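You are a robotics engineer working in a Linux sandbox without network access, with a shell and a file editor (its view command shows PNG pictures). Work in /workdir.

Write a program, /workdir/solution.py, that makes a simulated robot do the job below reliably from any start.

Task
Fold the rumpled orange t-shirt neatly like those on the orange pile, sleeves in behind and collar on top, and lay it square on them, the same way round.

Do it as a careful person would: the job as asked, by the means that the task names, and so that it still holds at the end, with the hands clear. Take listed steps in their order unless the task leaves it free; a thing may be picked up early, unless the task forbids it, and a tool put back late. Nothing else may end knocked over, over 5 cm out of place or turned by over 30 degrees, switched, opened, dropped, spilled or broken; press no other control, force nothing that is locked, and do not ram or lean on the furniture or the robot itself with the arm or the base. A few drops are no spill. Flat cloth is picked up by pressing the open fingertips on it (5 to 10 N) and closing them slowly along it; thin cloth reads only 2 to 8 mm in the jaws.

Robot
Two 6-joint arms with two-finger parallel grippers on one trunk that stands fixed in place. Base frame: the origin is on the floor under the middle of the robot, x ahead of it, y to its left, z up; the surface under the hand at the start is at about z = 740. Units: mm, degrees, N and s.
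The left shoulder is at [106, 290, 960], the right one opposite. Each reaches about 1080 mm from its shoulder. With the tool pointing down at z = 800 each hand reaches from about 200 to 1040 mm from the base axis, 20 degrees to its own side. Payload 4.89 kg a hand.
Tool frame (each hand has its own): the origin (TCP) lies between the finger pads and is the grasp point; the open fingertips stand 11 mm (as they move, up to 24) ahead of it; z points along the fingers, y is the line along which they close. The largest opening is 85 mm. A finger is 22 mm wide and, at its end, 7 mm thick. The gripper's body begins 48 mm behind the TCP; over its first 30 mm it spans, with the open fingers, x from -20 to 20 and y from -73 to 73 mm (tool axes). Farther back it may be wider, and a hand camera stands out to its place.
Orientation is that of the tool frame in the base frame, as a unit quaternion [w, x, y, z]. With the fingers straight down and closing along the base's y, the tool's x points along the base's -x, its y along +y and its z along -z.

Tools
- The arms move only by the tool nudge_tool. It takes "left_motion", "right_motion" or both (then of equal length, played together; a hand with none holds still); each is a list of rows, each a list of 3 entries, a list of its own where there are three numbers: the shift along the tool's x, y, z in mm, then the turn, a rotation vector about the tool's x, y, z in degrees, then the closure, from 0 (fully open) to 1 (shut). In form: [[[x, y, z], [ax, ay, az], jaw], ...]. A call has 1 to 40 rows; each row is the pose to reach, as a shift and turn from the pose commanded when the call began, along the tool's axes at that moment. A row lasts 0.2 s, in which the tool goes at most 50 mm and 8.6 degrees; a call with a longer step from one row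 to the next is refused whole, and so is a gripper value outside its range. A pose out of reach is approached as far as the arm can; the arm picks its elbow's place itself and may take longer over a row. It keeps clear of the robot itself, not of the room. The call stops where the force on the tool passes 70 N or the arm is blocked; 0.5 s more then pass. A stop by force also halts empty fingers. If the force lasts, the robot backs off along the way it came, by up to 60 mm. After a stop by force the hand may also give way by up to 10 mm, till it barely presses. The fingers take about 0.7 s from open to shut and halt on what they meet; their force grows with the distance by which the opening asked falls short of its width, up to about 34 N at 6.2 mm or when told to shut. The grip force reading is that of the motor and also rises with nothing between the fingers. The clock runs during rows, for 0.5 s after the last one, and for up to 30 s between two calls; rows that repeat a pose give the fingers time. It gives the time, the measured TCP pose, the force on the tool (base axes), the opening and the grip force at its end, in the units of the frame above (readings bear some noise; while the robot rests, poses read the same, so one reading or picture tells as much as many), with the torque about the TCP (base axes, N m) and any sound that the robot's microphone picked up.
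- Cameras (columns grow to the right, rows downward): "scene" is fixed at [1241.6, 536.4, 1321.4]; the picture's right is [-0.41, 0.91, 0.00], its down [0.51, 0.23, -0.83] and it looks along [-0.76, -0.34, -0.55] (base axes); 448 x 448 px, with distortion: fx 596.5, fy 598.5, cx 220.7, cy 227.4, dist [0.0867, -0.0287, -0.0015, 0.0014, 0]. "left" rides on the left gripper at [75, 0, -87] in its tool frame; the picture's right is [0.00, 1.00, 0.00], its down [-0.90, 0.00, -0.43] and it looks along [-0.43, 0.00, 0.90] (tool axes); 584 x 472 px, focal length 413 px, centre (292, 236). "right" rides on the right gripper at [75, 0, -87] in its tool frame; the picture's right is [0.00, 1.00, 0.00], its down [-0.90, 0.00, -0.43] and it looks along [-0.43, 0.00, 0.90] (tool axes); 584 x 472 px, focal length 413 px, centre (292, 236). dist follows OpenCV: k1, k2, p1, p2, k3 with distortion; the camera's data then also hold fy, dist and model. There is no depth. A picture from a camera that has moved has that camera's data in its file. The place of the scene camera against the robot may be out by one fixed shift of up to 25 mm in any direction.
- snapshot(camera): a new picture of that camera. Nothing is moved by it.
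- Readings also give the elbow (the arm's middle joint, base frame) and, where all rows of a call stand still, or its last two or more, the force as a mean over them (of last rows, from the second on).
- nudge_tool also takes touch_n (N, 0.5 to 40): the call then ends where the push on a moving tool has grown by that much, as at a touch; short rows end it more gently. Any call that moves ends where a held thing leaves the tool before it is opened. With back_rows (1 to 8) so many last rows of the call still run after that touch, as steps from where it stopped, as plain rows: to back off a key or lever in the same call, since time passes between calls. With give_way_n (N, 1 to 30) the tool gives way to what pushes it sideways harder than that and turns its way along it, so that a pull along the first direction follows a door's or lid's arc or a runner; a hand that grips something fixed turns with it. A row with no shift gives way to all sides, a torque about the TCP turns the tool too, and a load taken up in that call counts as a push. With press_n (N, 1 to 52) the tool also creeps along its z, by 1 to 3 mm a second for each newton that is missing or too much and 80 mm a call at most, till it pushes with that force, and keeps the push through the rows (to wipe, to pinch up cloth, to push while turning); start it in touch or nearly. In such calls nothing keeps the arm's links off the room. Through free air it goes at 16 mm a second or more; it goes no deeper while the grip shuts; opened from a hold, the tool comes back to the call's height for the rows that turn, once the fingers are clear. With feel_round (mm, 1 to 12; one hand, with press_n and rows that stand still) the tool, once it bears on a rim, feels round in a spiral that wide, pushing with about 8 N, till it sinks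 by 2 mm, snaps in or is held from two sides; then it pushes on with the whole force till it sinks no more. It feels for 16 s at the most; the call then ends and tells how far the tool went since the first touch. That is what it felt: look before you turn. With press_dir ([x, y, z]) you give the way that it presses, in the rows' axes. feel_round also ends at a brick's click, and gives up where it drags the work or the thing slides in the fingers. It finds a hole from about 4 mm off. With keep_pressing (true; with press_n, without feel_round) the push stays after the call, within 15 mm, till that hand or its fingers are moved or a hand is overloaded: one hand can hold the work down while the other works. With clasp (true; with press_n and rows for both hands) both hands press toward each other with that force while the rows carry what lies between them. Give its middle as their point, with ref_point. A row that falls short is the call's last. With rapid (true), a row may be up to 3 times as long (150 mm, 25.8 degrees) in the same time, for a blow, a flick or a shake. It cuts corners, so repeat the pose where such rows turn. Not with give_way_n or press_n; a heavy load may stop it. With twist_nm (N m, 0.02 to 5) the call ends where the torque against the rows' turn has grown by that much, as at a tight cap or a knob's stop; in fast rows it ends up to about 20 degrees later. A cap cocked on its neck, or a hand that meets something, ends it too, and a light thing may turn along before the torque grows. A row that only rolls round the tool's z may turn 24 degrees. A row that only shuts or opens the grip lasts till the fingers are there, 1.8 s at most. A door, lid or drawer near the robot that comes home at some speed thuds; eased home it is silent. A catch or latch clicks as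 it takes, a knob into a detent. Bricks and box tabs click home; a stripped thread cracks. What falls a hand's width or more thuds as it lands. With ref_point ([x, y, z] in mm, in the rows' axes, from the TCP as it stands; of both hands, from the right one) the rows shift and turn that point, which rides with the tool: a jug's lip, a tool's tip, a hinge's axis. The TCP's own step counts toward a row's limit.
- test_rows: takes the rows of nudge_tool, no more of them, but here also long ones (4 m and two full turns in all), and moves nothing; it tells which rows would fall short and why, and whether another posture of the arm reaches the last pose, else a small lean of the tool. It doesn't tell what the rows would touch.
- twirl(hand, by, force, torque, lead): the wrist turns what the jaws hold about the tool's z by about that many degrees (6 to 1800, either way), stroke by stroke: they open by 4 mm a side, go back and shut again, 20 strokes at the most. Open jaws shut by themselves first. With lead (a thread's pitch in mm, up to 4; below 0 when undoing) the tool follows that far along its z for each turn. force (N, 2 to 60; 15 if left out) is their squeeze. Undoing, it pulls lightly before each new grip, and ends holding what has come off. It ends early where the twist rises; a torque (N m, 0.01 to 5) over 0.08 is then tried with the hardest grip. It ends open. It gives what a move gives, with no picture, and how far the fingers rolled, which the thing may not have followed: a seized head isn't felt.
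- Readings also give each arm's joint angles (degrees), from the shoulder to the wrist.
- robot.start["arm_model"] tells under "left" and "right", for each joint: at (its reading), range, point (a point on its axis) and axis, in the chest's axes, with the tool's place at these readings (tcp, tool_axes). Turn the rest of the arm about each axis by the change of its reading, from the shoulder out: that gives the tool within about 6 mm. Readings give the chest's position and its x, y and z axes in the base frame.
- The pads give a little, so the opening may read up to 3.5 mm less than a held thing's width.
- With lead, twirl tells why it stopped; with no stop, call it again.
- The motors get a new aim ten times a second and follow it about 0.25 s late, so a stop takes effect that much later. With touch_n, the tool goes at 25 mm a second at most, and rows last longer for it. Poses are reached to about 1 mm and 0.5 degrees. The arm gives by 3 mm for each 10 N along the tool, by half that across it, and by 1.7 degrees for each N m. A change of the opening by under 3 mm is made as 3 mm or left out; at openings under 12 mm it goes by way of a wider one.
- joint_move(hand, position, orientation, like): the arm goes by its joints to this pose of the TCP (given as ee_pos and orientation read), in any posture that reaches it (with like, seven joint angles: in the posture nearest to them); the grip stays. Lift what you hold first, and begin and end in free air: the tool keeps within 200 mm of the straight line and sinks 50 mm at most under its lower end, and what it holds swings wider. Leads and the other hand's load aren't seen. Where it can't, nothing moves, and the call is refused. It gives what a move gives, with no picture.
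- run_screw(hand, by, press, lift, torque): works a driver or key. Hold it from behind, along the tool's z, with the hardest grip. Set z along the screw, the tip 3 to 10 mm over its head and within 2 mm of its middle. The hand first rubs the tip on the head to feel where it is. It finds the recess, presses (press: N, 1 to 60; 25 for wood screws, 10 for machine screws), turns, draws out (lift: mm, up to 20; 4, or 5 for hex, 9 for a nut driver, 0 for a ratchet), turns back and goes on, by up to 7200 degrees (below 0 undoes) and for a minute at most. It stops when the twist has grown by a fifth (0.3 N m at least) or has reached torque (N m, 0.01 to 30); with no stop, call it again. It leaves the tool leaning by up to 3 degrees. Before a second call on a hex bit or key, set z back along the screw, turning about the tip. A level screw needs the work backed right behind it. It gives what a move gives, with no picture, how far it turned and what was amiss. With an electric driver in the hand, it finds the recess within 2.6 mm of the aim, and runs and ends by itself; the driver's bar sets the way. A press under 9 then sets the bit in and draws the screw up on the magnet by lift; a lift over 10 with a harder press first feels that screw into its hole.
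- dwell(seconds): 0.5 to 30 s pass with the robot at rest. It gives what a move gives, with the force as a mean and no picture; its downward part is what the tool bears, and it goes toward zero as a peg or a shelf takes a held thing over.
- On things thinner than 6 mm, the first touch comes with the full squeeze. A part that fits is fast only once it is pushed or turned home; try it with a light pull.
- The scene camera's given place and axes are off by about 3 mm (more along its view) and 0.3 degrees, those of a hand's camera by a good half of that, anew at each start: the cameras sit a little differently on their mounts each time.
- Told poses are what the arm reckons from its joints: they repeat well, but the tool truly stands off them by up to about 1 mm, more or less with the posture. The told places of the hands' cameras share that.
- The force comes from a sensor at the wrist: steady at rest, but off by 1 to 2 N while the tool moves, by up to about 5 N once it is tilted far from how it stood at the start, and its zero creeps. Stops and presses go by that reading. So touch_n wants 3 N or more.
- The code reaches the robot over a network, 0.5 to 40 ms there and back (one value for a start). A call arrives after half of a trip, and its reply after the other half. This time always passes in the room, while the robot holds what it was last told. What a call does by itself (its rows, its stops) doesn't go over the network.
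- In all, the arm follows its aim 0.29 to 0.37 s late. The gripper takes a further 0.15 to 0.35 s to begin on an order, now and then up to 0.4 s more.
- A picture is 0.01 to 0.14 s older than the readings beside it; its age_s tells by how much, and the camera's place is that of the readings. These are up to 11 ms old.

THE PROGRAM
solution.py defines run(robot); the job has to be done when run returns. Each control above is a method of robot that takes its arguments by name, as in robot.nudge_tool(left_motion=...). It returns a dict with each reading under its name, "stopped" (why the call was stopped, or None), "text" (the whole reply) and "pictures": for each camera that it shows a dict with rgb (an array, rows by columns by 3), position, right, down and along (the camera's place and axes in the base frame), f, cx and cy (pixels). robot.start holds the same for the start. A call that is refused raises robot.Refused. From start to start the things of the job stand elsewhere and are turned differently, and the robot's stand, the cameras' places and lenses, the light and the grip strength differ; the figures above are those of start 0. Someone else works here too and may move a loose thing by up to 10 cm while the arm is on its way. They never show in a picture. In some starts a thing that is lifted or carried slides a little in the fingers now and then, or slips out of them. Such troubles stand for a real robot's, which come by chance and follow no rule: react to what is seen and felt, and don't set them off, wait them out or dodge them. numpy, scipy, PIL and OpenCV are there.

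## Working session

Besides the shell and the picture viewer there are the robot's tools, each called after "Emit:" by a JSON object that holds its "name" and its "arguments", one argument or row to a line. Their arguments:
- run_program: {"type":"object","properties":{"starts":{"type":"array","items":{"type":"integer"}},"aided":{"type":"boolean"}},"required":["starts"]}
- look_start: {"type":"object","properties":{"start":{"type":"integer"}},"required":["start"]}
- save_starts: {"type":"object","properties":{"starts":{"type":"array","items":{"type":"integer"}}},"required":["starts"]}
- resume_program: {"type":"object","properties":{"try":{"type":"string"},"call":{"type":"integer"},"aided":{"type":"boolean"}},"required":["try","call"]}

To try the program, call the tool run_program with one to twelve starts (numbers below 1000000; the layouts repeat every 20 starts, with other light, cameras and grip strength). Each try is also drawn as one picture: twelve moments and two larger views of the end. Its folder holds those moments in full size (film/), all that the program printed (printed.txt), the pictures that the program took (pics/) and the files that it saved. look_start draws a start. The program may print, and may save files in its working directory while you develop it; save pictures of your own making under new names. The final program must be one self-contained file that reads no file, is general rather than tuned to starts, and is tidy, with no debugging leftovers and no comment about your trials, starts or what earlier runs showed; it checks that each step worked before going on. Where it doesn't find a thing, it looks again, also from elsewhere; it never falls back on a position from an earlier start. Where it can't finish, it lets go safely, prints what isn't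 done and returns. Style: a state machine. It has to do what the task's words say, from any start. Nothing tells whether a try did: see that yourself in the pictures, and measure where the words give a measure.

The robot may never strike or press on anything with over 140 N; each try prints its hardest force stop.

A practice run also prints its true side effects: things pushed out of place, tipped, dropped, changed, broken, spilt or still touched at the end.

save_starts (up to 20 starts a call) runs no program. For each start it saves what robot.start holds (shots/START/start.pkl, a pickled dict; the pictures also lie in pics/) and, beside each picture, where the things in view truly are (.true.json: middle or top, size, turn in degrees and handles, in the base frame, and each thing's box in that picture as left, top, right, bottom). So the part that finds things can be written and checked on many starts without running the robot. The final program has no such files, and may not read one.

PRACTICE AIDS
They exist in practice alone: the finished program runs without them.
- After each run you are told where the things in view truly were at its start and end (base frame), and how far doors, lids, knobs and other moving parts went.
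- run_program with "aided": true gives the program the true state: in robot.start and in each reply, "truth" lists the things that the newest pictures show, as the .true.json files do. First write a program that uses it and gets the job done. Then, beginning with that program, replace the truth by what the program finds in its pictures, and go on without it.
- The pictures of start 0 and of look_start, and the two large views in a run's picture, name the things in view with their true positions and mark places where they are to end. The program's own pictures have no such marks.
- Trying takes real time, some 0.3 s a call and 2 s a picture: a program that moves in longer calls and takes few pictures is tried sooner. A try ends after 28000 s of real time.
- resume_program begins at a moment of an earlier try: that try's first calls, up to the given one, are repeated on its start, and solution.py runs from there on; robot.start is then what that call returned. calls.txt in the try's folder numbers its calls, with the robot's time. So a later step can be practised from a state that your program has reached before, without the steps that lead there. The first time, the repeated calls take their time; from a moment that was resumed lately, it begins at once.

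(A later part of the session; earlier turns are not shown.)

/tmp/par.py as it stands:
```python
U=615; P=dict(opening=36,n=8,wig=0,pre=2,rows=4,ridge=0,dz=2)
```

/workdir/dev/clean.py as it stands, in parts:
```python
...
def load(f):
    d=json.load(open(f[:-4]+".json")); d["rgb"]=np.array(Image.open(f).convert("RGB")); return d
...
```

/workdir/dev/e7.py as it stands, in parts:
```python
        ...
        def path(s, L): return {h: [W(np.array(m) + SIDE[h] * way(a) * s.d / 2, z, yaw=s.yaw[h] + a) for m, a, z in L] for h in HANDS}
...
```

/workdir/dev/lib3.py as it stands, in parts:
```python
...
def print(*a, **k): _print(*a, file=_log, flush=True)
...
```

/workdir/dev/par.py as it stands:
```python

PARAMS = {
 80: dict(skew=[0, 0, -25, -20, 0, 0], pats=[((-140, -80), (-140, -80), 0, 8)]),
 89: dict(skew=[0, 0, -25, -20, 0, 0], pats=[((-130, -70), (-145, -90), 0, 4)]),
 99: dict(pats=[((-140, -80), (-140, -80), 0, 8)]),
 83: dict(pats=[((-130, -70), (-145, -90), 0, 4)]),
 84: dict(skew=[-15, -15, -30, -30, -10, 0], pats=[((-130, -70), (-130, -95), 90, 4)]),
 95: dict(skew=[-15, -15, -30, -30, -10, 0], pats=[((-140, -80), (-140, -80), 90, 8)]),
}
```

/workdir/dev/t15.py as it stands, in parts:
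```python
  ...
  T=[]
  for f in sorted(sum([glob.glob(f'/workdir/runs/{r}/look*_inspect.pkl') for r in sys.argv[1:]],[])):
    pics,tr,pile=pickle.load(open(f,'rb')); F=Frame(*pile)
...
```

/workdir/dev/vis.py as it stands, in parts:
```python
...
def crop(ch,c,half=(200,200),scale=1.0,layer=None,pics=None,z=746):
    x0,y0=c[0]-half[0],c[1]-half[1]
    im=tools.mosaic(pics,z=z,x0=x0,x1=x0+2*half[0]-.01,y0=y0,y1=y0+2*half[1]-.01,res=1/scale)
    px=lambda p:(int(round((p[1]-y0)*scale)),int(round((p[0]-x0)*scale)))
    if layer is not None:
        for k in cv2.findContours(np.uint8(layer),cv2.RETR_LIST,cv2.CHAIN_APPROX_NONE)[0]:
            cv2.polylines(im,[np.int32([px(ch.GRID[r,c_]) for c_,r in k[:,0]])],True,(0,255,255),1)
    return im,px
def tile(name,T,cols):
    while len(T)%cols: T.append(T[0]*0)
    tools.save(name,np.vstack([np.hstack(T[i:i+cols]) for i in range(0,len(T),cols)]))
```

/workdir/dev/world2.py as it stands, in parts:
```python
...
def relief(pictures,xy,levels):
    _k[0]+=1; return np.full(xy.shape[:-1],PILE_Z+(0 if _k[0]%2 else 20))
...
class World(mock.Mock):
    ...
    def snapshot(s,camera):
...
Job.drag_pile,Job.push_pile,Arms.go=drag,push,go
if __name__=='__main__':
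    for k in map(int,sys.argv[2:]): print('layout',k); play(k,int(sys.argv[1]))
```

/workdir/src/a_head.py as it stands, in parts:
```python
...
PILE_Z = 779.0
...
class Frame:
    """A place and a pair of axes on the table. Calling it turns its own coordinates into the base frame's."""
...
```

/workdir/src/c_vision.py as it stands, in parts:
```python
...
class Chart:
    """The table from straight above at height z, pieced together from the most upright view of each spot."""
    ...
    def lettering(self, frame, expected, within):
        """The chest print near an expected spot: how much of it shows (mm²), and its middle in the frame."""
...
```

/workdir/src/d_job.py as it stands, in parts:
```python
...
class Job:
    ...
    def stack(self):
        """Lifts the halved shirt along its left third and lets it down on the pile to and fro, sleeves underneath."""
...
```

```bash
cd /workdir/runs; ls 055_start3019/pics/*.png | sed 's/.*\///' | tr '\n' ' '; echo; awk '{printf "%s:%s:%s ", $1,$2,substr($4,1,1)}' 055_start3019/calls.txt; echo; echo; awk '{printf "%s:%s:%s ", $1,$2,substr($4,1,1)}' 055_start3002/calls.txt; echo;  ls 055_start3002/pics/*.png | sed 's/.*\///' | tr '\n' ' '; cat /workdir/dev/vis.py | head -40; cat /workdir/dev/build.sh; cat /workdir/dev/r.sh; cat /workdir/dev/hook.py
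```

```text
000_left.png 000_right.png 000_scene.png 002_left.png 003_right.png 005_left.png 006_right.png 009_left.png 010_right.png 012_left.png 013_right.png 023_right.png 037_left.png 038_right.png 040_left.png 041_right.png 044_right.png 055_left.png 056_right.png 058_left.png 059_right.png 062_right.png 075_left.png 076_right.png 078_left.png 079_right.png 082_right.png 095_right.png 097_right.png 099_right.png 117_right.png 119_right.png 121_right.png 123_right.png 
1:1.7:n 2:1.8:s 3:1.8:s 4:3.6:n 5:3.6:s 6:3.6:s 7:5.5:n 8:5.6:s 9:5.6:s 10:7.4:n 11:7.5:s 12:7.5:s 13:18.2:n 14:19.5:n 15:22.8:n 16:26.1:n 17:29.8:n 18:32.0:n 19:32.1:s 20:34.4:n 21:35.7:n 22:39.0:n 23:42.0:n 24:42.9:n 25:43.8:n 26:44.7:n 27:47.9:n 28:50.2:n 29:52.3:n 30:52.3:s 31:52.3:s 32:54.0:n 33:54.0:s 34:54.0:s 35:56.1:n 36:56.1:s 37:61.7:n 38:63.0:n 39:66.5:n 40:70.0:n 41:73.6:n 42:75.9:n 43:78.2:n 44:78.2:s 45:78.3:s 46:80.1:n 47:80.1:s 48:80.2:s 49:82.3:n 50:82.3:s 51:88.5:n 52:90.4:n 53:93.7:n 54:95.2:n 55:99.2:n 56:102.7:n 57:105.0:n 58:107.2:n 59:107.2:s 60:107.3:s 61:109.0:n 62:109.0:s 63:109.0:s 64:110.9:n 65:111.0:s 66:114.5:n 67:117.0:n 68:120.3:n 69:121.6:n 70:126.3:n 71:129.6:n 72:132.8:n 73:135.0:n 74:137.5:n 75:137.5:s 76:139.1:n 77:139.1:s 78:140.6:n 79:140.6:s 80:142.2:n 81:143.1:n 82:144.9:n 83:146.2:n 84:147.9:n 85:149.6:n 86:151.3:n 87:152.8:n 88:154.4:n 89:156.1:n 90:157.8:n 91:159.1:n 92:160.9:n 93:163.2:n 94:163.2:s 95:165.1:n 96:165.1:s 97:166.8:n 98:166.8:s 99:168.6:n 100:168.6:s 

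1:1.7:n 2:1.7:s 3:1.7:s 4:3.6:n 5:3.6:s 6:3.6:s 7:5.5:n 8:5.5:s 9:5.5:s 10:7.2:n 11:7.2:s 12:7.3:s 13:19.4:n 14:20.6:n 15:23.9:n 16:27.4:n 17:31.1:n 18:33.6:n 19:33.6:s 20:35.8:n 21:37.1:n 22:40.4:n 23:43.6:n 24:44.4:n 25:45.3:n 26:48.5:n 27:50.7:n 28:52.8:n 29:52.8:s 30:52.8:s 31:54.5:n 32:54.5:s 33:54.5:s 34:56.6:n 35:56.6:s 36:61.6:n 37:62.9:n 38:65.4:n 39:67.9:n 40:67.9:s 41:67.9:s 42:69.8:n 43:69.8:s 44:69.8:s 45:71.7:n 46:71.7:s 47:71.7:s 48:73.4:n 49:73.4:s 50:73.4:s 51:86.7:n 52:88.0:n 53:91.2:n 54:92.5:n 55:96.0:n 56:99.7:n 57:102.1:n 58:102.1:s 59:104.4:n 60:105.7:n 61:109.0:n 62:112.4:n 63:113.3:n 64:116.5:n 65:119.2:n 66:121.7:n 67:121.7:s 68:121.7:s 69:123.4:n 70:123.4:s 71:123.4:s 72:125.5:n 73:125.5:s 74:133.0:n 75:134.5:n 76:137.7:n 77:141.2:n 78:144.9:n 79:147.5:n 80:147.5:s 81:149.8:n 82:151.1:n 83:154.4:n 84:157.7:n 85:158.6:n 86:159.5:n 87:162.6:n 88:164.9:n 89:167.4:n 90:167.4:s 91:167.4:s 92:169.3:n 93:169.3:s 94:169.3:s 95:171.4:n 96:171.4:s 97:176.5:n 98:177.7:n 99:181.8:n 100:183.3:n 101:187.5:n 102:191.3:n 103:193.6:n 104:195.9:n 105:195.9:s 106:195.9:s 107:197.6:n 108:197.6:s 109:197.6:s 110:199.7:n 111:199.7:s 112:205.8:n 113:207.8:n 114:211.0:n 115:214.5:n 116:218.2:n 117:220.5:n 118:220.5:s 119:222.8:n 120:224.1:n 121:227.3:n 122:230.8:n 123:231.6:n 124:232.7:n 125:235.8:n 126:238.1:n 127:240.8:n 128:240.8:s 129:240.8:s 130:242.5:n 131:242.5:s 132:242.5:s 133:244.6:n 134:244.6:s 135:251.9:n 136:253.9:n 137:257.1:n 138:258.0:n 139:262.2:n 140:264.0:n 141:266.1:n 142:269.4:n 143:272.9:n 144:276.6:n 145:279.0:n 146:279.0:s 147:280.7:n 148:280.7:s 149:283.0:n 150:284.3:n 151:287.5:n 152:291.0:n 153:292.1:n 154:293.0:n 155:294.0:n 156:297.3:n 157:300.3:n 158:302.6:n 159:302.6:s 160:302.6:s 161:304.3:n 162:304.3:s 163:304.4:s 164:306.4:n 165:306.4:s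 166:311.7:n 167:313.7:n 168:317.0:n 169:319.1:n 170:322.9:n 171:326.4:n 172:328.7:n 173:330.9:n 174:331.0:s 175:331.0:s 176:332.6:n 177:332.7:s 178:332.7:s 179:334.8:n 180:334.8:s 181:342.7:n 182:344.0:n 183:347.2:n 184:348.7:n 185:352.2:n 186:355.8:n 187:358.1:n 188:358.1:s 189:360.4:n 190:361.7:n 191:365.0:n 192:367.9:n 193:368.8:n 194:370.0:n 195:370.9:n 196:374.1:n 197:376.4:n 198:379.1:n 199:379.1:s 200:379.1:s 201:380.8:n 202:380.8:s 203:380.8:s 204:382.9:n 205:382.9:s 206:390.1:n 207:392.1:n 208:395.4:n 209:398.9:n 210:402.5:n 211:405.2:n 212:405.2:s 213:407.5:n 214:408.8:n 215:412.0:n 216:415.4:n 217:416.2:n 218:417.3:n 219:418.2:n 220:419.0:n 221:422.2:n 222:424.8:n 223:427.3:n 224:427.3:s 225:427.3:s 226:429.0:n 227:429.0:s 228:429.0:s 229:431.1:n 230:431.1:s 231:436.1:n 232:437.4:n 233:441.3:n 234:444.6:n 235:448.2:n 236:450.5:n 237:452.9:n 238:452.9:s 239:452.9:s 240:454.6:n 241:454.6:s 242:454.6:s 243:456.7:n 244:456.7:s 245:461.8:n 246:463.8:n 247:467.1:n 248:470.0:n 249:473.4:n 250:475.9:n 251:478.2:n 252:478.2:s 253:478.2:s 254:479.9:n 255:479.9:s 256:479.9:s 257:482.2:n 258:482.2:s 259:485.7:n 260:487.0:n 261:492.6:n 262:495.1:n 263:495.1:s 264:495.1:s 265:496.8:n 266:496.8:s 267:496.9:s 268:498.7:n 269:498.7:s 270:502.3:n 271:504.7:n 272:508.0:n 273:509.2:n 274:513.7:n 275:517.6:n 276:520.4:n 277:524.4:n 278:526.9:n 279:526.9:s 280:528.3:n 281:528.3:s 282:529.8:n 283:529.8:s 284:531.4:n 285:532.3:n 286:534.1:n 287:535.4:n 288:537.1:n 289:538.6:n 290:540.2:n 291:541.7:n 292:543.4:n 293:544.9:n 294:546.5:n 295:547.8:n 296:549.7:n 297:551.9:n 298:552.0:s 299:553.6:n 300:553.6:s 301:555.5:n 302:555.5:s 303:557.1:n 304:557.2:s 305:560.5:n 306:562.2:n 307:568.5:n 308:569.5:n 309:572.0:n 310:573.7:n 311:576.3:n 312:577.4:n 313:579.5:n 314:579.5:s 
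000_left.png 000_right.png 000_scene.png 002_left.png 003_right.png 005_left.png 006_right.png 009_left.png 010_right.png 012_left.png 013_right.png 023_right.png 035_left.png 036_right.png 039_left.png 040_right.png 042_right.png 049_left.png 050_right.png 052_left.png 053_right.png 055_left.png 056_right.png 059_left.png 060_right.png 071_right.png 083_left.png 084_right.png 086_left.png 087_right.png 090_right.png 099_right.png 112_left.png 113_right.png 115_left.png 116_right.png 118_right.png 129_left.png 130_right.png 133_left.png 134_right.png 136_right.png 144_right.png 156_left.png 157_right.png 159_left.png 160_right.png 162_right.png 176_right.png 179_right.png 191_left.png 192_right.png 194_left.png 195_right.png 197_right.png 208_left.png 209_right.png 211_left.png 212_right.png 214_right.png 223_right.png 235_left.png 236_right.png 238_left.png 239_right.png 241_right.png 249_right.png 262_left.png 263_right.png 265_left.png 266_right.png 268_right.png 277_left.png 278_right.png 280_left.png 281_right.png 283_right.png 292_left.png 293_right.png 295_left.png 296_right.png 298_right.png 304_left.png 305_right.png 307_left.png 308_right.png 310_right.png 321_right.png 323_right.png 325_right.png 341_right.png 343_right.png 345_right.png 347_right.png 358_right.png import sys,time,pickle,glob,os
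exec(open('/workdir/src/a_head.py').read()+open('/workdir/src/c_vision.py').read())
import tools
def crop(ch,c,half=(200,200),scale=1.0,layer=None,pics=None,z=746):
    x0,y0=c[0]-half[0],c[1]-half[1]
    im=tools.mosaic(pics,z=z,x0=x0,x1=x0+2*half[0]-.01,y0=y0,y1=y0+2*half[1]-.01,res=1/scale)
    px=lambda p:(int(round((p[1]-y0)*scale)),int(round((p[0]-x0)*scale)))
    if layer is not None:
        for k in cv2.findContours(np.uint8(layer),cv2.RETR_LIST,cv2.CHAIN_APPROX_NONE)[0]:
            cv2.polylines(im,[np.int32([px(ch.GRID[r,c_]) for c_,r in k[:,0]])],True,(0,255,255),1)
    return im,px
def tile(name,T,cols):
    while len(T)%cols: T.append(T[0]*0)
    tools.save(name,np.vstack([np.hstack(T[i:i+cols]) for i in range(0,len(T),cols)]))
cd /workdir/src; cat a_head.py b_arms.py c_vision.py d_job.py > ../solution.py
for f in "$@"; do cat /workdir/dev/$f >> ../solution.py; done
python3 -m py_compile ../solution.py
cd /workdir/dev; echo "$2" > par.py; bash build.sh hook.py $1 par.py


# ---- development hook
import time as _time, pickle as _pickle
_log = open("log.txt", "w"); _t0 = _time.time(); _count = dict(calls=0, holds=0, saved=0)
def _say(*a): print(*a, file=_log, flush=True)
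def _truth(arms):
    return [t for t in arms.readings.get("truth", []) if "neck" in t]
class _Spy:
    def __init__(s, robot): s.robot = robot; s.start = robot.start; s.Refused = robot.Refused; s.last = dict(robot.start)
    def nudge_tool(s, **k):
        r = s.robot.nudge_tool(**k); _count["calls"] += 1; s.last.update(r)
        for key in r:
            if "out of reach" in key or "short" in key: _say("   !", key, r[key])
        if r["stopped"]: _say("   stopped", r["stopped"])
        return r
    def snapshot(s, **k):
        r = s.robot.snapshot(**k); _count["calls"] += 1; s.last.update(r); return r
def _line(arms, tag):
    r = arms.readings
    _say(f"#{_count['calls']} [{r['clock']:.0f}s {_time.time() - _t0:.0f}r] {tag}", *[f"{h[0]}:{arms.state[h][:6].round().astype(int).tolist()} w{r[h + '_width']}" for h in HANDS])
def _wrap_state(name):
    f = getattr(Job, name)
    def g(self):
        if name in ("unfold", "flatten", "halve", "stack", "fetch"):
            _count["holds"] += 1
            if _count["holds"] > MOST_HOLDS or name in STOP_AT: _say("dev stop at", name); raise SystemExit
        try: nxt = f(self)
        except Trouble as e: _line(self.arms, f"{name} TROUBLE {e}"); raise
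        _line(self.arms, f"{name} -> {nxt and nxt.__name__}")
        if name in ("judge", "inspect"):
            truth = self.arms.robot.last.get("truth", []); _count["saved"] += 1
            _pickle.dump((self.pictures, truth, (self.bench.pile.origin, self.bench.pile.axes)), open(f"look{_count['saved']}_{name}.pkl", "wb"))
            _say("   pile", self.bench.pile.origin.round(), round(self.bench.pile.heading, 1), [(t["centre"][:2], t["yaw"] + 90) for t in truth if "yaw" in t])
            if name == "judge" and nxt.__name__ != "make_room": _say("   frame", self.shirt.origin.round(), round(self.shirt.heading), np.linalg.norm(self.shirt.axes, axis=1).round(2), self.side)
            for t in truth:
                if "neck" in t:
                    F = self.bench.pile if name == "inspect" or self.shirt is None else self.shirt
                    _say("   truth", *[F.local(np.array(t[k])[..., :2]).round().astype(int).tolist() for k in ("centre", "own_corners", "neck", "corners")], t["lies_open"], t["top_z"])
        return nxt
    g.__name__ = name; setattr(Job, name, g)
for _n in ("survey", "look", "judge", "inspect", "unfold", "flatten", "halve", "stack", "square_up", "smooth", "make_room", "put_pile_back", "fetch", "recover"): _wrap_state(_n)
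def _wrap_arm(cls, name):
    f = getattr(cls, name)
    def g(self, *a, **k):
        r = f(self, *a, **k); _line(getattr(self, "arms", self), f"  {name} {round(self.length) if cls is Bar else ''}"); return r
    setattr(cls, name, g)
for _c, _n in ((Arms, "pinch"), (Arms, "release"), (Bar, "lift"), (Bar, "pull_taut"), (Job, "drag_pile"), (Job, "push_pile")): _wrap_arm(_c, _n)
_refine, _fit, _lettering = Chart.refine, Chart.fit, Chart.lettering
def _fit_(self, shape, *a):
    f, q = _fit(self, shape, *a); _say("     fit", {id(PILE): "pile", id(FLAT): "flat", id(HALVED): "halved", id(SPREAD): "spread"}[id(shape)], round(q, 2)); return f, q
def _lettering_(self, *a):
    r = _lettering(self, *a); _say("     print", r[0], r[1].round()); return r
Chart.fit, Chart.lettering = _fit_, _lettering_
_find = Job.find_pile
def _find_(self, *a):
    r = _find(self, *a); _say("     find_pile", r, self.bench.pile.origin.round(), round(self.bench.pile.heading, 1)); return r
Job.find_pile = _find_
MOST_HOLDS, STOP_AT = 6, ("fetch",)
def run(robot):
    job = Job(_Spy(robot))
    try: job.run()
    except SystemExit: job.put_pile_back() if not job.arms.holding else None
    print("sim", job.arms.readings["clock"], "real", round(_time.time() - _t0))
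_relief = relief
def relief(pictures, xy, levels):
    h = _relief(pictures, xy, levels); _count["close"] = _count.get("close", 0) + 1
    pile = _count["job"].bench.pile; spots = pile.local(xy); corner = (np.abs(spots - (-138, -95)) < (38, 25)).all(-1)
    _say("     tuck", round(np.mean(h[corner] < PILE_Z + 7), 2))
    _pickle.dump((pictures, _count["job"].arms.robot.last.get("truth", []), (pile.origin, pile.axes)), open(f"close_{_count['close']}.pkl", "wb"))
    return h
_init = Job.__init__
def _init_(self, robot): _count["job"] = self; _init(self, robot)
Job.__init__ = _init_
_wrap_arm(Arms, "iron")
_wrap_arm(Arms, "work_fingers")
```

```bash
cd /workdir/dev; cat > t24.py <<'E'
exec(open('/workdir/dev/vis.py').read())
from PIL import Image
def raw(r,names):
    return [np.array(Image.open(f'/workdir/runs/{r}/pics/{n}.png').convert('RGB')) for n in names]
T=raw('055_start3019',['075_left','079_right','117_right','119_right','121_right','123_right'])
tile('a',T,3)
import glob
fs=sorted(glob.glob('/workdir/runs/055_start3018/pics/*_right.png'))
print([f.split('/')[-1] for f in fs])
E
python3 t24.py
```

```text
['000_right.png', '003_right.png', '006_right.png', '010_right.png', '013_right.png', '023_right.png', '036_right.png', '040_right.png', '042_right.png', '054_right.png', '057_right.png', '060_right.png', '072_right.png', '075_right.png', '078_right.png', '091_right.png', '094_right.png', '096_right.png', '110_right.png', '112_right.png', '114_right.png', '132_right.png', '134_right.png', '136_right.png', '138_right.png']
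```

View /workdir/pics/a.png

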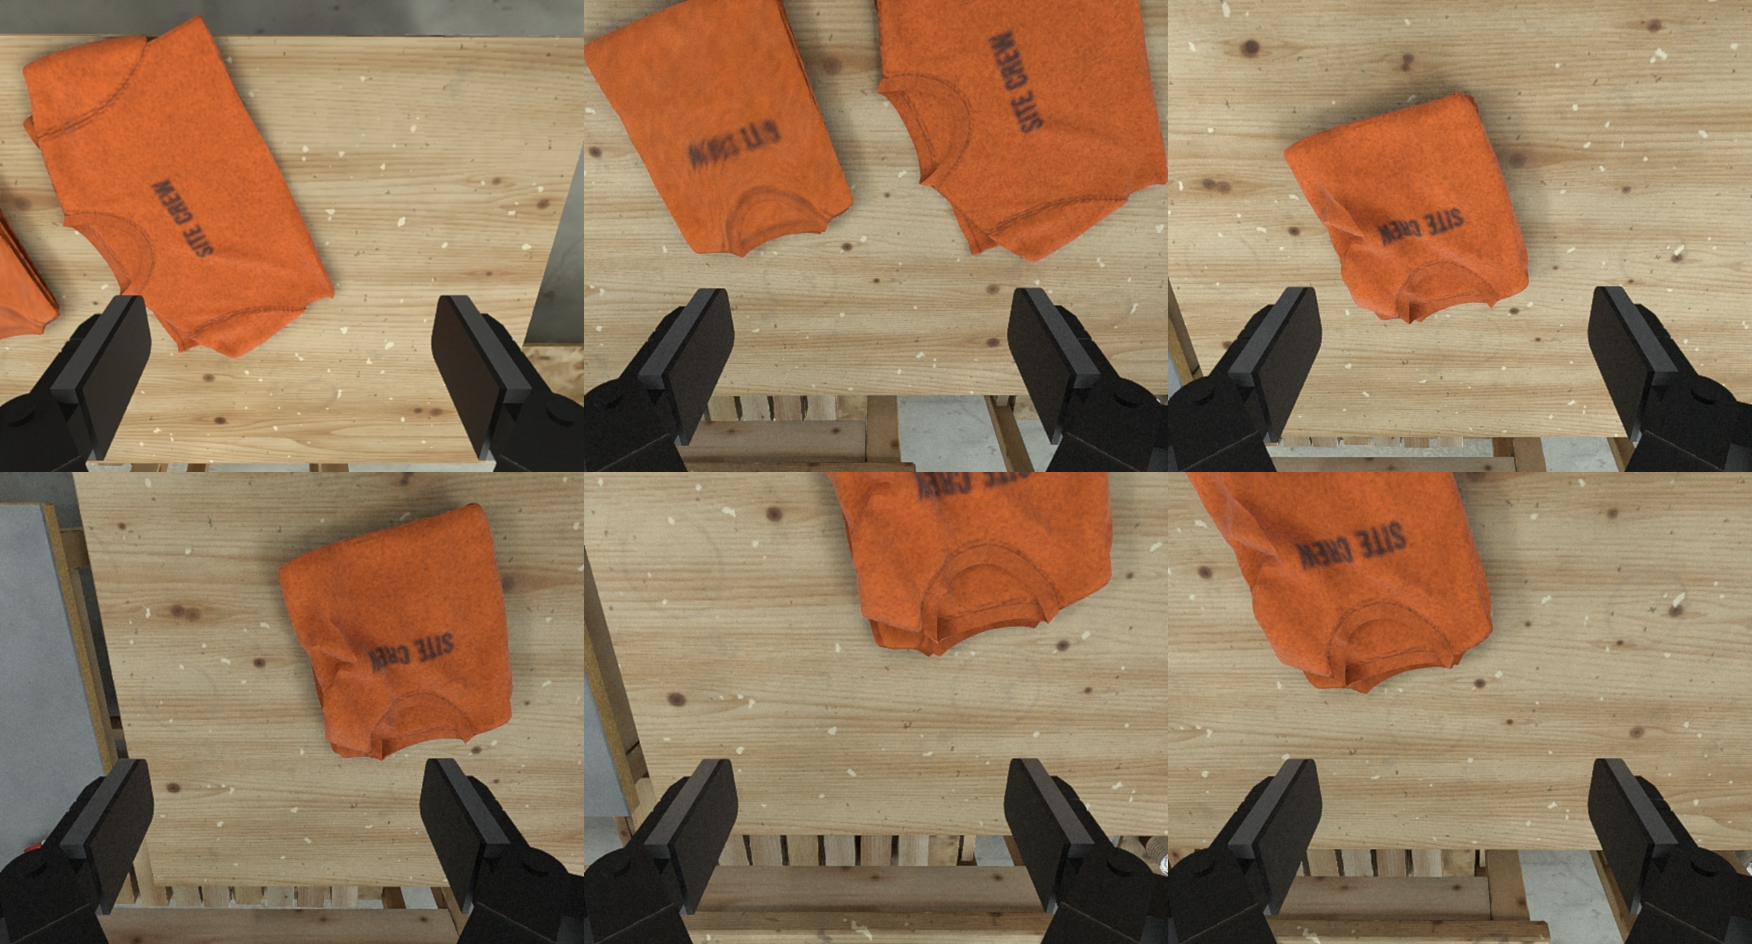

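```bash
cd /workdir/dev; cat > t25.py <<'E'
exec(open('/workdir/dev/vis.py').read())
from multiprocessing import Pool
def one(f):
    pics,tr,pile=pickle.load(open(f,'rb')); F=Frame(*pile)
    if len(pics)<4: return None
    t=time.process_time()
    spots=np.stack(np.mgrid[-180:160:2.5,-145:145:2.5],-1)
    H=relief(pics,F(spots),PILE_Z+np.arange(-6,80,2.))-PILE_Z
    t=time.process_time()-t
    inner=(np.abs(spots-(-20,0))<(140,112)).all(-1)
    h=H[inner]
    ch=Chart(pics,PILE_Z+28)
    ink,mark=ch.lettering(F,np.zeros(2),60)
    return f,H,np.percentile(h,[50,90,97,99]),(h>46).mean(),(h>50).mean(),(h<7).mean(),ink,mark,t
if __name__=='__main__':
    fs=[]
    for r in sorted(glob.glob('/workdir/runs/0[3-5]*')):
        if int(os.path.basename(r)[:3])<33: continue
        g=sorted(glob.glob(r+'/look*_inspect.pkl'),key=lambda f:int(f.split('look')[-1].split('_')[0]))
        fs+=g
    with Pool(4) as p: R=[r for r in p.map(one,fs) if r]
    pickle.dump(R,open('/tmp/rel.pkl','wb'))
    T=[]
    for f,H,p,a,b,c,ink,mark,t in R:
        n=f.split('/')[-2].replace('start','')
        print(n,p,'%.3f %.3f %.3f'%(a,b,c),ink,mark.round(),'%.1f'%t)
        im=cv2.applyColorMap(np.clip((H+6)/80*255,0,255).astype('u1'),cv2.COLORMAP_TURBO)[:,:,::-1].copy()
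        im=cv2.resize(im,None,fx=1.5,fy=1.5); cv2.putText(im,n,(3,12),0,.45,(255,255,255)); T.append(im)
    tile('a',T,12)
E
nproc; time python3 t25.py
```

```text
2
033_202 [24. 30. 30. 30.] 0.000 0.000 0.001 2152.0 [  4. -10.] 0.2
033_206 [20. 28. 36. 38.] 0.000 0.000 0.034 2200.0 [-6.  9.] 0.2
033_208 [18. 26. 28. 30.] 0.000 0.000 0.018 2352.0 [ 3. -7.] 0.2
033_211 [26. 34. 36. 38.] 0.000 0.000 0.000 2340.0 [  0. -21.] 0.2
033_212 [22. 30. 32. 34.] 0.000 0.000 0.015 1928.0 [-5. -6.] 0.2
033_216 [24. 34. 40. 42.] 0.000 0.000 0.000 2056.0 [ 1. -7.] 0.2
034_217 [22.   32.   44.   48.44] 0.015 0.007 0.000 1972.0 [ 0. -2.] 0.2
034_234 [16. 24. 28. 30.] 0.000 0.000 0.023 2272.0 [-2.  7.] 0.2
034_235 [28. 38. 44. 46.] 0.000 0.000 0.000 2004.0 [ 8. -1.] 0.2
035_1000 [22. 26. 30. 34.] 0.000 0.000 0.011 2216.0 [ 5. -5.] 0.2
035_1001 [18. 26. 28. 28.] 0.000 0.000 0.020 2284.0 [-10.   1.] 0.2
035_1002 [20. 30. 42. 44.] 0.000 0.000 0.003 1904.0 [ 8. -3.] 0.2
035_1003 [18. 26. 30. 32.] 0.000 0.000 0.023 1772.0 [-11.   2.] 0.2
035_1005 [24. 30. 36. 38.] 0.000 0.000 0.000 2252.0 [-12.  -8.] 0.2
035_1007 [22. 28. 32. 36.] 0.000 0.000 0.000 2252.0 [-5. -6.] 0.2
035_1010 [20. 28. 30. 30.] 0.000 0.000 0.000 2432.0 [-9. -6.] 0.3
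035_1013 [18. 24. 24. 26.] 0.000 0.000 0.015 2148.0 [-9. -4.] 0.2
035_1014 [20. 26. 30. 30.] 0.000 0.000 0.000 2372.0 [-7.  1.] 0.2
035_1016 [20. 26. 36. 42.] 0.000 0.000 0.000 1720.0 [-0.  2.] 0.2
035_1018 [18. 26. 30. 32.] 0.000 0.000 0.000 2060.0 [-2. -2.] 0.2
035_1019 [26.   30.   33.32 34.  ] 0.000 0.000 0.000 1908.0 [ -4. -10.] 0.2
036_1002 [22. 38. 48. 58.] 0.049 0.019 0.012 1956.0 [ 7. -5.] 0.2
036_1002 [20. 32. 42. 44.] 0.000 0.000 0.002 1996.0 [ 7. -6.] 0.2
037_1002 [18. 34. 46. 48.] 0.019 0.001 0.001 1708.0 [ 7. -6.] 0.2
038_1016 [18. 28. 38. 46.] 0.009 0.000 0.003 1724.0 [-0.  5.] 0.2
039_1002 [22. 32. 38. 40.] 0.000 0.000 0.013 1692.0 [-5. -8.] 0.2
040_1016 [20. 28. 36. 44.] 0.002 0.000 0.009 1892.0 [-0.  2.] 0.2
040_1016 [20. 28. 34. 34.] 0.001 0.001 0.061 1884.0 [-43. -15.] 0.2
041_1002 [22. 34. 38. 40.] 0.000 0.000 0.011 1844.0 [-21. -14.] 0.2
042_1002 [22. 34. 42. 44.] 0.002 0.002 0.012 1732.0 [-21. -12.] 0.2
043_1016 [24.  32.4 38.  42. ] 0.000 0.000 0.057 1284.0 [-54. -14.] 0.2
044_1002 [20. 32. 42. 44.] 0.000 0.000 0.000 1852.0 [ 5. -6.] 0.3
045_1016 [20. 26. 30. 32.] 0.000 0.000 0.055 1708.0 [-20.  -5.] 0.2
046_1002 [20. 32. 34. 36.] 0.000 0.000 0.000 1868.0 [ 5. -6.] 0.2
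047_1016 [20. 28. 30. 30.] 0.000 0.000 0.022 1496.0 [-25.  -6.] 0.2
048_1002 [18. 30. 34. 36.] 0.000 0.000 0.000 2004.0 [ 5. -4.] 0.2
049_1016 [20. 28. 32. 34.] 0.000 0.000 0.004 1624.0 [-10.   0.] 0.2
051_220 [20. 26. 30. 32.] 0.000 0.000 0.000 1804.0 [ 2. -8.] 0.2
051_222 [18. 26. 28. 30.] 0.000 0.000 0.030 2256.0 [-8.  6.] 0.3
051_224 [16. 24. 26. 30.] 0.000 0.000 0.077 2044.0 [-5. -1.] 0.2
051_226 [24. 30. 34. 38.] 0.000 0.000 0.014 1728.0 [ -5. -12.] 0.2
051_228 [18. 28. 30. 32.] 0.000 0.000 0.005 1920.0 [ -1. -17.] 0.2
051_231 [24. 34. 42. 46.] 0.000 0.000 0.001 1720.0 [-8.  6.] 0.3
051_232 [26. 32. 34. 36.] 0.000 0.000 0.000 2192.0 [-9.  0.] 0.2
051_233 [22. 32. 36. 36.] 0.000 0.000 0.000 1740.0 [22. 41.] 0.2
051_236 [20. 26. 28. 30.] 0.000 0.000 0.005 2220.0 [-7. -5.] 0.2
051_237 [18. 28. 32. 36.] 0.000 0.000 0.035 1404.0 [ 6. 13.] 0.2
051_237 [18. 24. 30. 30.] 0.000 0.000 0.007 1688.0 [-1. -1.] 0.2
051_249 [20. 26. 30. 32.] 0.000 0.000 0.000 2100.0 [ -4. -13.] 0.2
052_237 [18. 26. 30. 30.] 0.000 0.000 0.005 1596.0 [ -6. -12.] 0.2
053_237 [16. 24. 30. 30.] 0.000 0.000 0.041 1692.0 [ 2. -6.] 0.2
054_2000 [18. 24. 28. 28.] 0.000 0.000 0.000 1856.0 [-7.  2.] 0.2
054_2002 [20. 30. 32. 34.] 0.000 0.000 0.018 1668.0 [-16.  -1.] 0.3
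054_2004 [22. 32. 34. 36.] 0.000 0.000 0.001 1864.0 [ 7. -6.] 0.2
054_2006 [20. 28. 28. 30.] 0.000 0.000 0.010 2364.0 [-6. -3.] 0.2
054_2008 [22. 28. 30. 32.] 0.000 0.000 0.015 2196.0 [ -9. -10.] 0.2
054_2009 [16. 24. 26. 28.] 0.000 0.000 0.042 2040.0 [-10.  -7.] 0.3
054_2011 [24. 34. 36. 38.] 0.000 0.000 0.000 2432.0 [-10.  -3.] 0.2
054_2012 [20. 28. 30. 30.] 0.000 0.000 0.007 1840.0 [-13.   4.] 0.1
054_2013 [18. 28. 30. 30.] 0.000 0.000 0.004 2280.0 [-9.  1.] 0.2
054_2014 [26. 32. 34. 34.] 0.000 0.000 0.000 1980.0 [-29.  -3.] 0.2
054_2015 [20. 28. 32. 32.] 0.000 0.000 0.027 2276.0 [-11.   6.] 0.2
054_2017 [20. 28. 30. 30.] 0.000 0.000 0.000 2356.0 [-9.  8.] 0.2
055_3001 [20. 26. 34. 34.] 0.000 0.000 0.015 1904.0 [-2. -6.] 0.2
055_3002 [18. 26. 28. 28.] 0.000 0.000 0.018 1928.0 [-22.  -5.] 0.2
055_3003 [20. 28. 32. 34.] 0.000 0.000 0.000 2320.0 [ 1. -7.] 0.2
055_3005 [24. 30. 32. 32.] 0.000 0.000 0.000 1872.0 [0. 6.] 0.2
055_3007 [26. 32. 32. 34.] 0.000 0.000 0.000 1904.0 [-3. -2.] 0.3
055_3010 [22. 30. 32. 34.] 0.000 0.000 0.000 1904.0 [ 0. -8.] 0.2
055_3011 [20. 26. 28. 28.] 0.000 0.000 0.060 2068.0 [-12.  -1.] 0.2
055_3014 [18. 26. 28. 28.] 0.000 0.000 0.003 1828.0 [ -4. -11.] 0.2
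055_3016 [16. 22. 26. 26.] 0.000 0.000 0.042 2000.0 [-3.  4.] 0.2
055_3017 [16. 22. 24. 24.] 0.000 0.000 0.010 2412.0 [-6.  2.] 0.2
055_3018 [20. 28. 34. 38.] 0.000 0.000 0.009 1800.0 [-24.  -2.] 0.2
055_3019 [16. 34. 42. 44.] 0.003 0.001 0.135 1308.0 [-15.   9.] 0.2
real	0m29.643s
user	0m53.351s
sys	0m2.987s
```

View /workdir/pics/a.png

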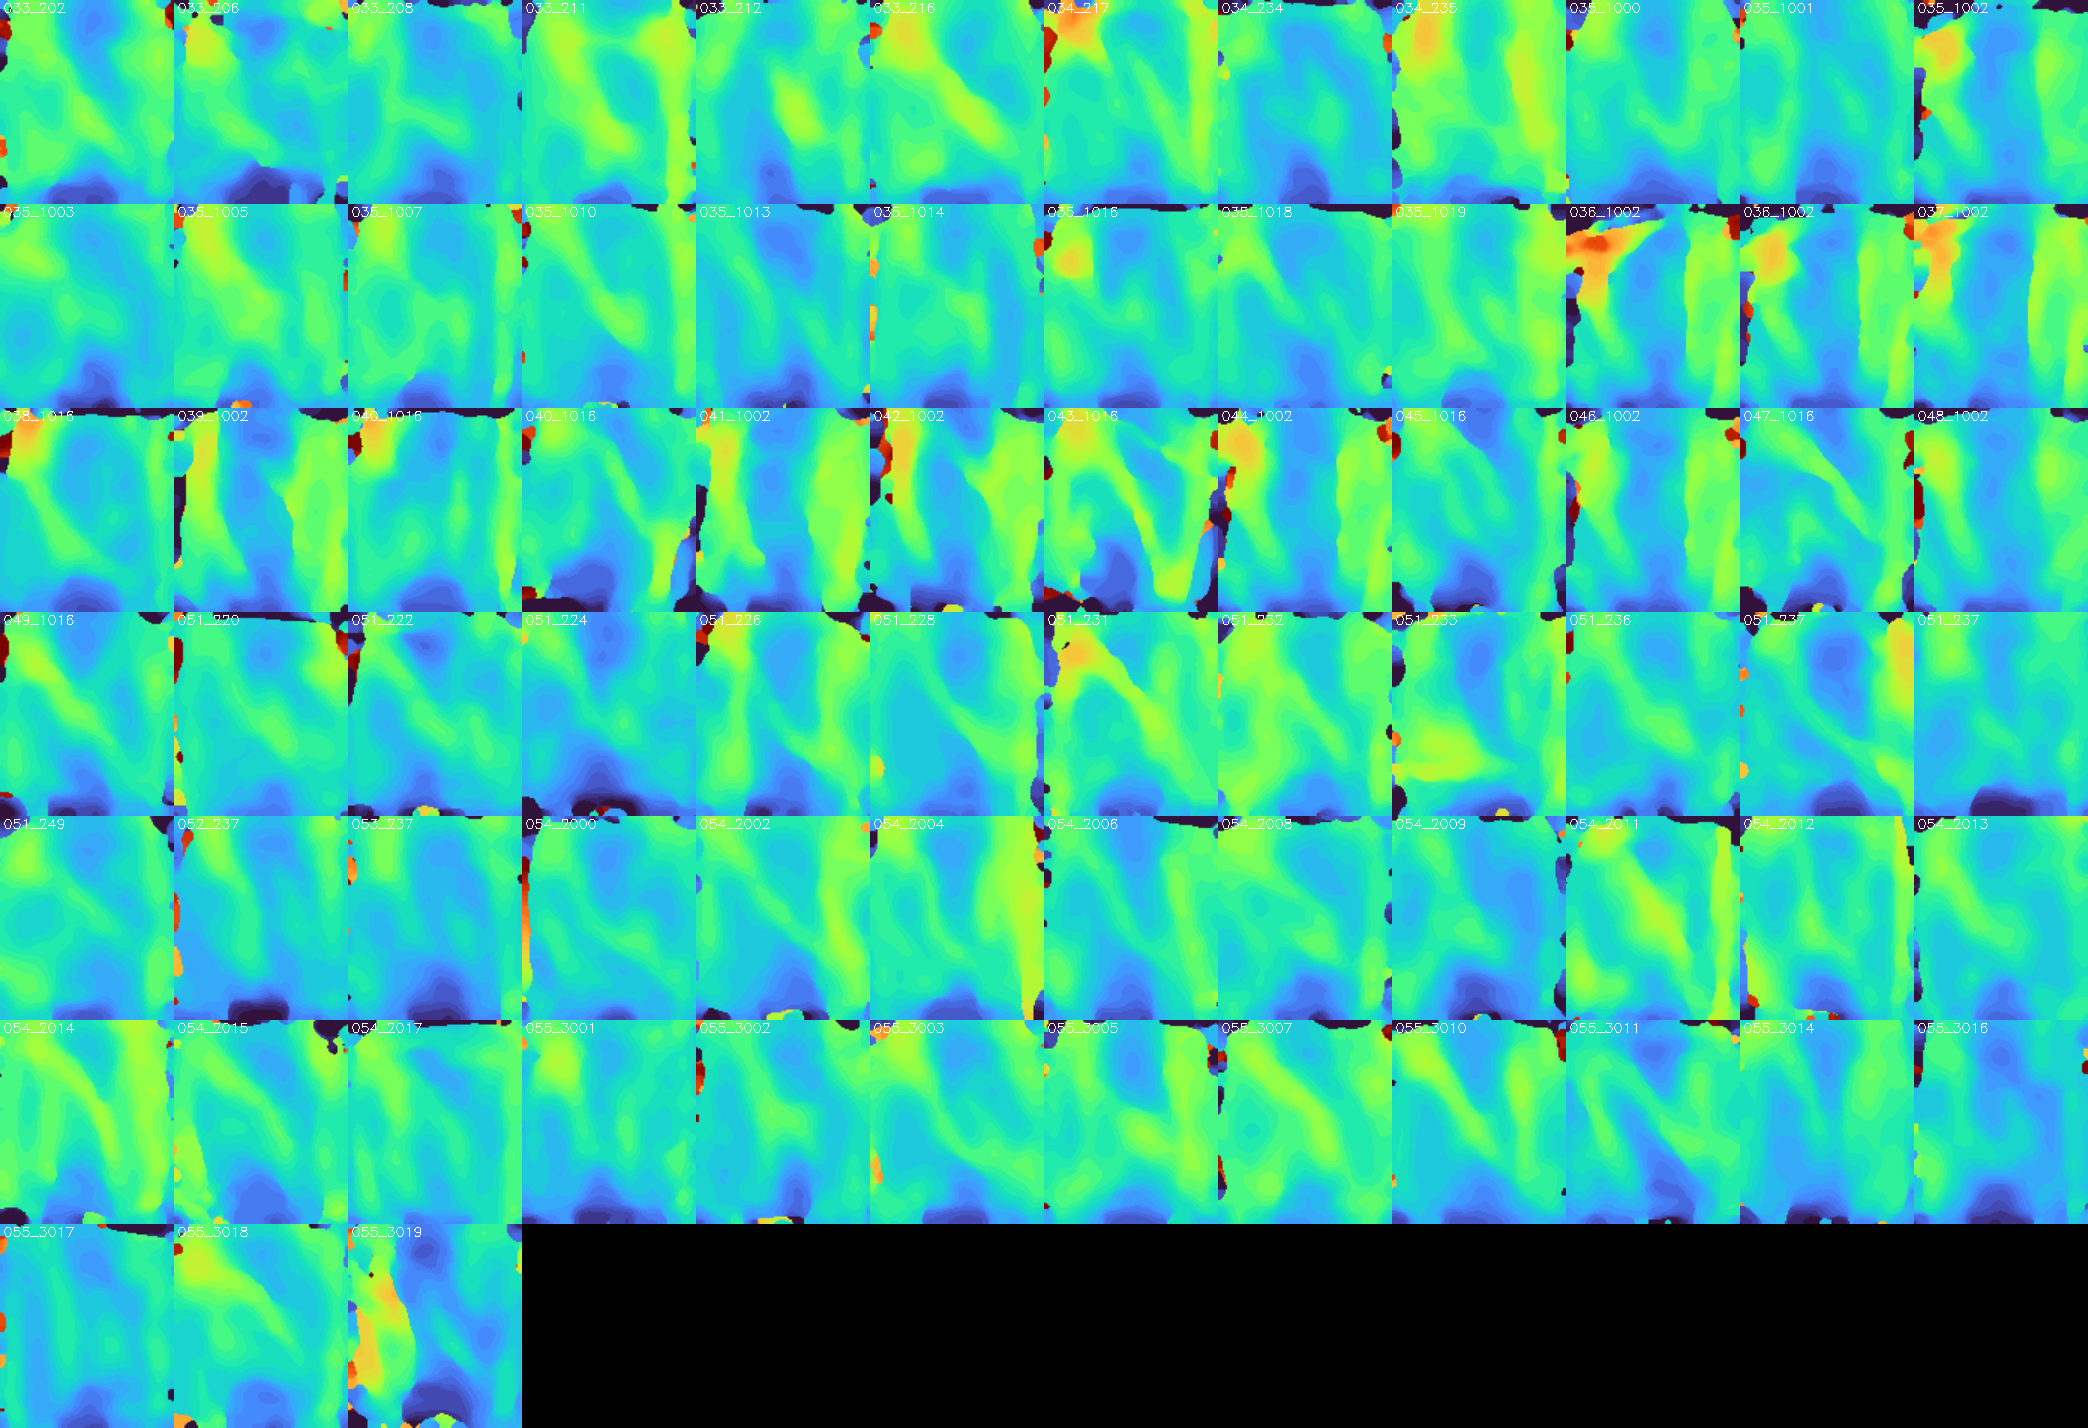

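```bash
cd /workdir; cmp solution.py solution_v2.py && cat > solution.py <<'E'
def run(robot):
    print(robot.start["text"])
    for c in ("scene", "left", "right"):
        robot.snapshot(camera=c)
E
```

```text
(no output)
```

Emit:
{"name": "resume_program", "arguments": {
  "try": "055_start3002",
  "call": 38
}}

```text
start 3002: the program ran to its end; ended at 65 s after 3 calls; force stops 1, the hardest at 70 N; side effects: crew tee is still touched; picture: runs/056_start3002/film.png
truly, at the start (base frame, mm): orange t-shirt middle [692.0, -400.0, 781.0], its own corners (two of the hem, then the upper outer ends) [[550.0, -415.0, 742.0], [685.0, -383.0, 741.0], [645.0, -505.0, 743.0], [597.0, -355.0, 741.0]], the middle of its top edge [824.0, -351.0, 749.0], 13% lying open; folded orange t-shirt middle [731.0, -763.0, 769.0], turned -102.0 degrees; folded orange t-shirt middle [745.0, -771.0, 749.0], turned -105.0 degrees
truly, at the end (base frame, mm): orange t-shirt middle [499.0, -142.0, 749.0], its own corners (two of the hem, then the upper outer ends) [[372.0, 293.0, 747.0], [646.0, -72.0, 748.0], [485.0, -480.0, 742.0], [771.0, -101.0, 746.0]], the middle of its top edge [553.0, -384.0, 742.0], 46% lying open
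clock: 65.4
left_ee_pos: [384.0, 273.3, 763.9]
left_orientation: [-0.002, 0.454, 0.891, 0.001]
left_ft_force: [-0.4, 1.1, 9.5]
left_moment: [-0.23, 0.16, 0.02]
left_width: 4.1
left_grip_force: 19.2
left_joint angles: [2.4, 13.0, 0.0, 146.9, 159.7, 90.2, -51.6]
left_elbow: [155.2, 409.0, 1374.0]
right_ee_pos: [709.2, -169.5, 766.0]
right_orientation: [-0.003, 0.453, 0.891, -0.001]
right_ft_force: [-1.2, 0.5, 2.3]
right_moment: [-0.01, -0.04, 0.01]
right_width: 2.8
right_grip_force: 19.8
right_joint angles: [10.0, 43.3, 0.0, 88.4, 131.3, 89.9, 63.9]
right_elbow: [346.0, -363.1, 1269.0]
left joints allow a turn about the tool's z of: [120.0, -220.0]
right joints allow a turn about the tool's z of: [110.0, -240.0]
chest position: [-0.2, -0.0, 960.1]
chest axes: [[1.0, 0.0, 0.0001], [0.0, 1.0, 0.0], [-0.0001, 0.0, 1.0]]
stops so far: 1, the hardest at 70 N
stopped in row 10 (left hand): the force on the tool passed its limit at 70 N (the readings are from after the stop); the commanded pose is now the measured one
```

```bash
cd /workdir; cp solution_v2.py solution.py; cat runs/056_start3002/printed.txt; ls runs/056_start3002/pics; cd dev; cat > t24.py <<'E'
exec(open('/workdir/dev/vis.py').read())
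from PIL import Image
fs=sorted(glob.glob('/workdir/runs/056_start3002/pics/*.png'))[-3:]+['/workdir/runs/055_start3002/pics/035_left.png','/workdir/runs/055_start3002/pics/039_left.png','/workdir/runs/055_start3002/pics/049_left.png']
print(fs)
T=[cv2.resize(np.array(Image.open(f).convert('RGB')),(584,472)) for f in fs]
tile('a',T,3)
E
python3 t24.py
```

```text
clock: 65.4
left_ee_pos: [384.0, 273.3, 763.9]
left_orientation: [-0.002, 0.454, 0.891, 0.001]
left_ft_force: [-0.4, 1.1, 9.5]
left_moment: [-0.23, 0.16, 0.02]
left_width: 4.1
left_grip_force: 19.2
left_joint angles: [2.4, 13.0, 0.0, 146.9, 159.7, 90.2, -51.6]
left_elbow: [155.2, 409.0, 1374.0]
right_ee_pos: [709.2, -169.5, 766.0]
right_orientation: [-0.003, 0.453, 0.891, -0.001]
right_ft_force: [-1.2, 0.5, 2.3]
right_moment: [-0.01, -0.04, 0.01]
right_width: 2.8
right_grip_force: 19.8
right_joint angles: [10.0, 43.3, 0.0, 88.4, 131.3, 89.9, 63.9]
right_elbow: [346.0, -363.1, 1269.0]
left joints allow a turn about the tool's z of: [120.0, -220.0]
right joints allow a turn about the tool's z of: [110.0, -240.0]
chest position: [-0.2, -0.0, 960.1]
chest axes: [[1.0, 0.0, 0.0001], [0.0, 1.0, 0.0], [-0.0001, 0.0, 1.0]]
stops so far: 1, the hardest at 70 N
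stopped in row 10 (left hand): the force on the tool passed its limit at 70 N (the readings are from after the stop); the commanded pose is now the measured one
048_scene.json
048_scene.png
049_left.json
049_left.png
050_right.json
050_right.png
['/workdir/runs/056_start3002/pics/048_scene.png', '/workdir/runs/056_start3002/pics/049_left.png', '/workdir/runs/056_start3002/pics/050_right.png', '/workdir/runs/055_start3002/pics/035_left.png', '/workdir/runs/055_start3002/pics/039_left.png', '/workdir/runs/055_start3002/pics/049_left.png']
```

View /workdir/pics/a.png

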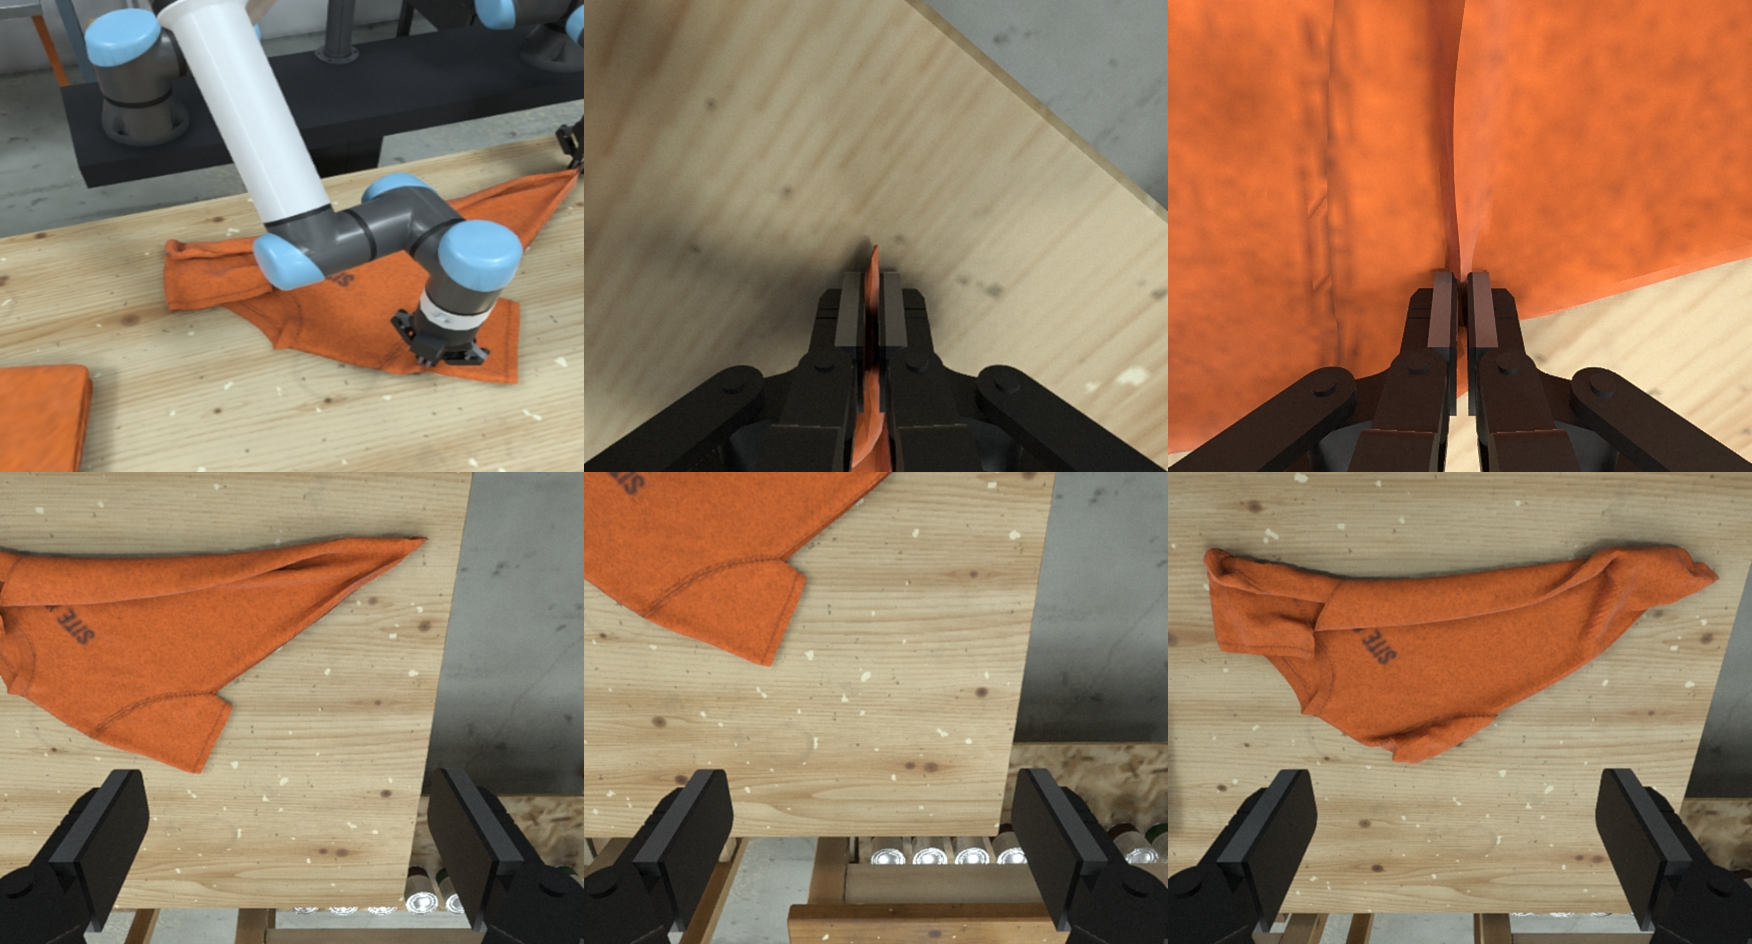

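```bash
cd /workdir/dev; cat > t26.py <<'E'
exec(open('/workdir/dev/vis.py').read())
import json
from PIL import Image
def load(f):
    d=json.load(open(f[:-4]+".json")); d["rgb"]=np.array(Image.open(f).convert("RGB")); return d
r='/workdir/runs/055_start3002/pics/'
groups=[(35,40),(49,60),(83,87),(112,116),(129,134),(156,160),(191,195),(208,212),(235,239),(262,266),(277,281),(292,296)]
T=[]
for a,b in groups:
    pics=[load(f) for f in sorted(glob.glob(r+'*.png')) if a<=int(f.split('/')[-1][:3])<=b]
    ch=Chart(pics)
    im,px=crop(ch,(680,-130),(400,560),0.5,pics=pics)
    cv2.putText(im,str(a),(3,14),0,.6,(255,255,0)); T.append(im)
tile('a',T,4)
E
python3 t26.py
```

```text
(no output)
```

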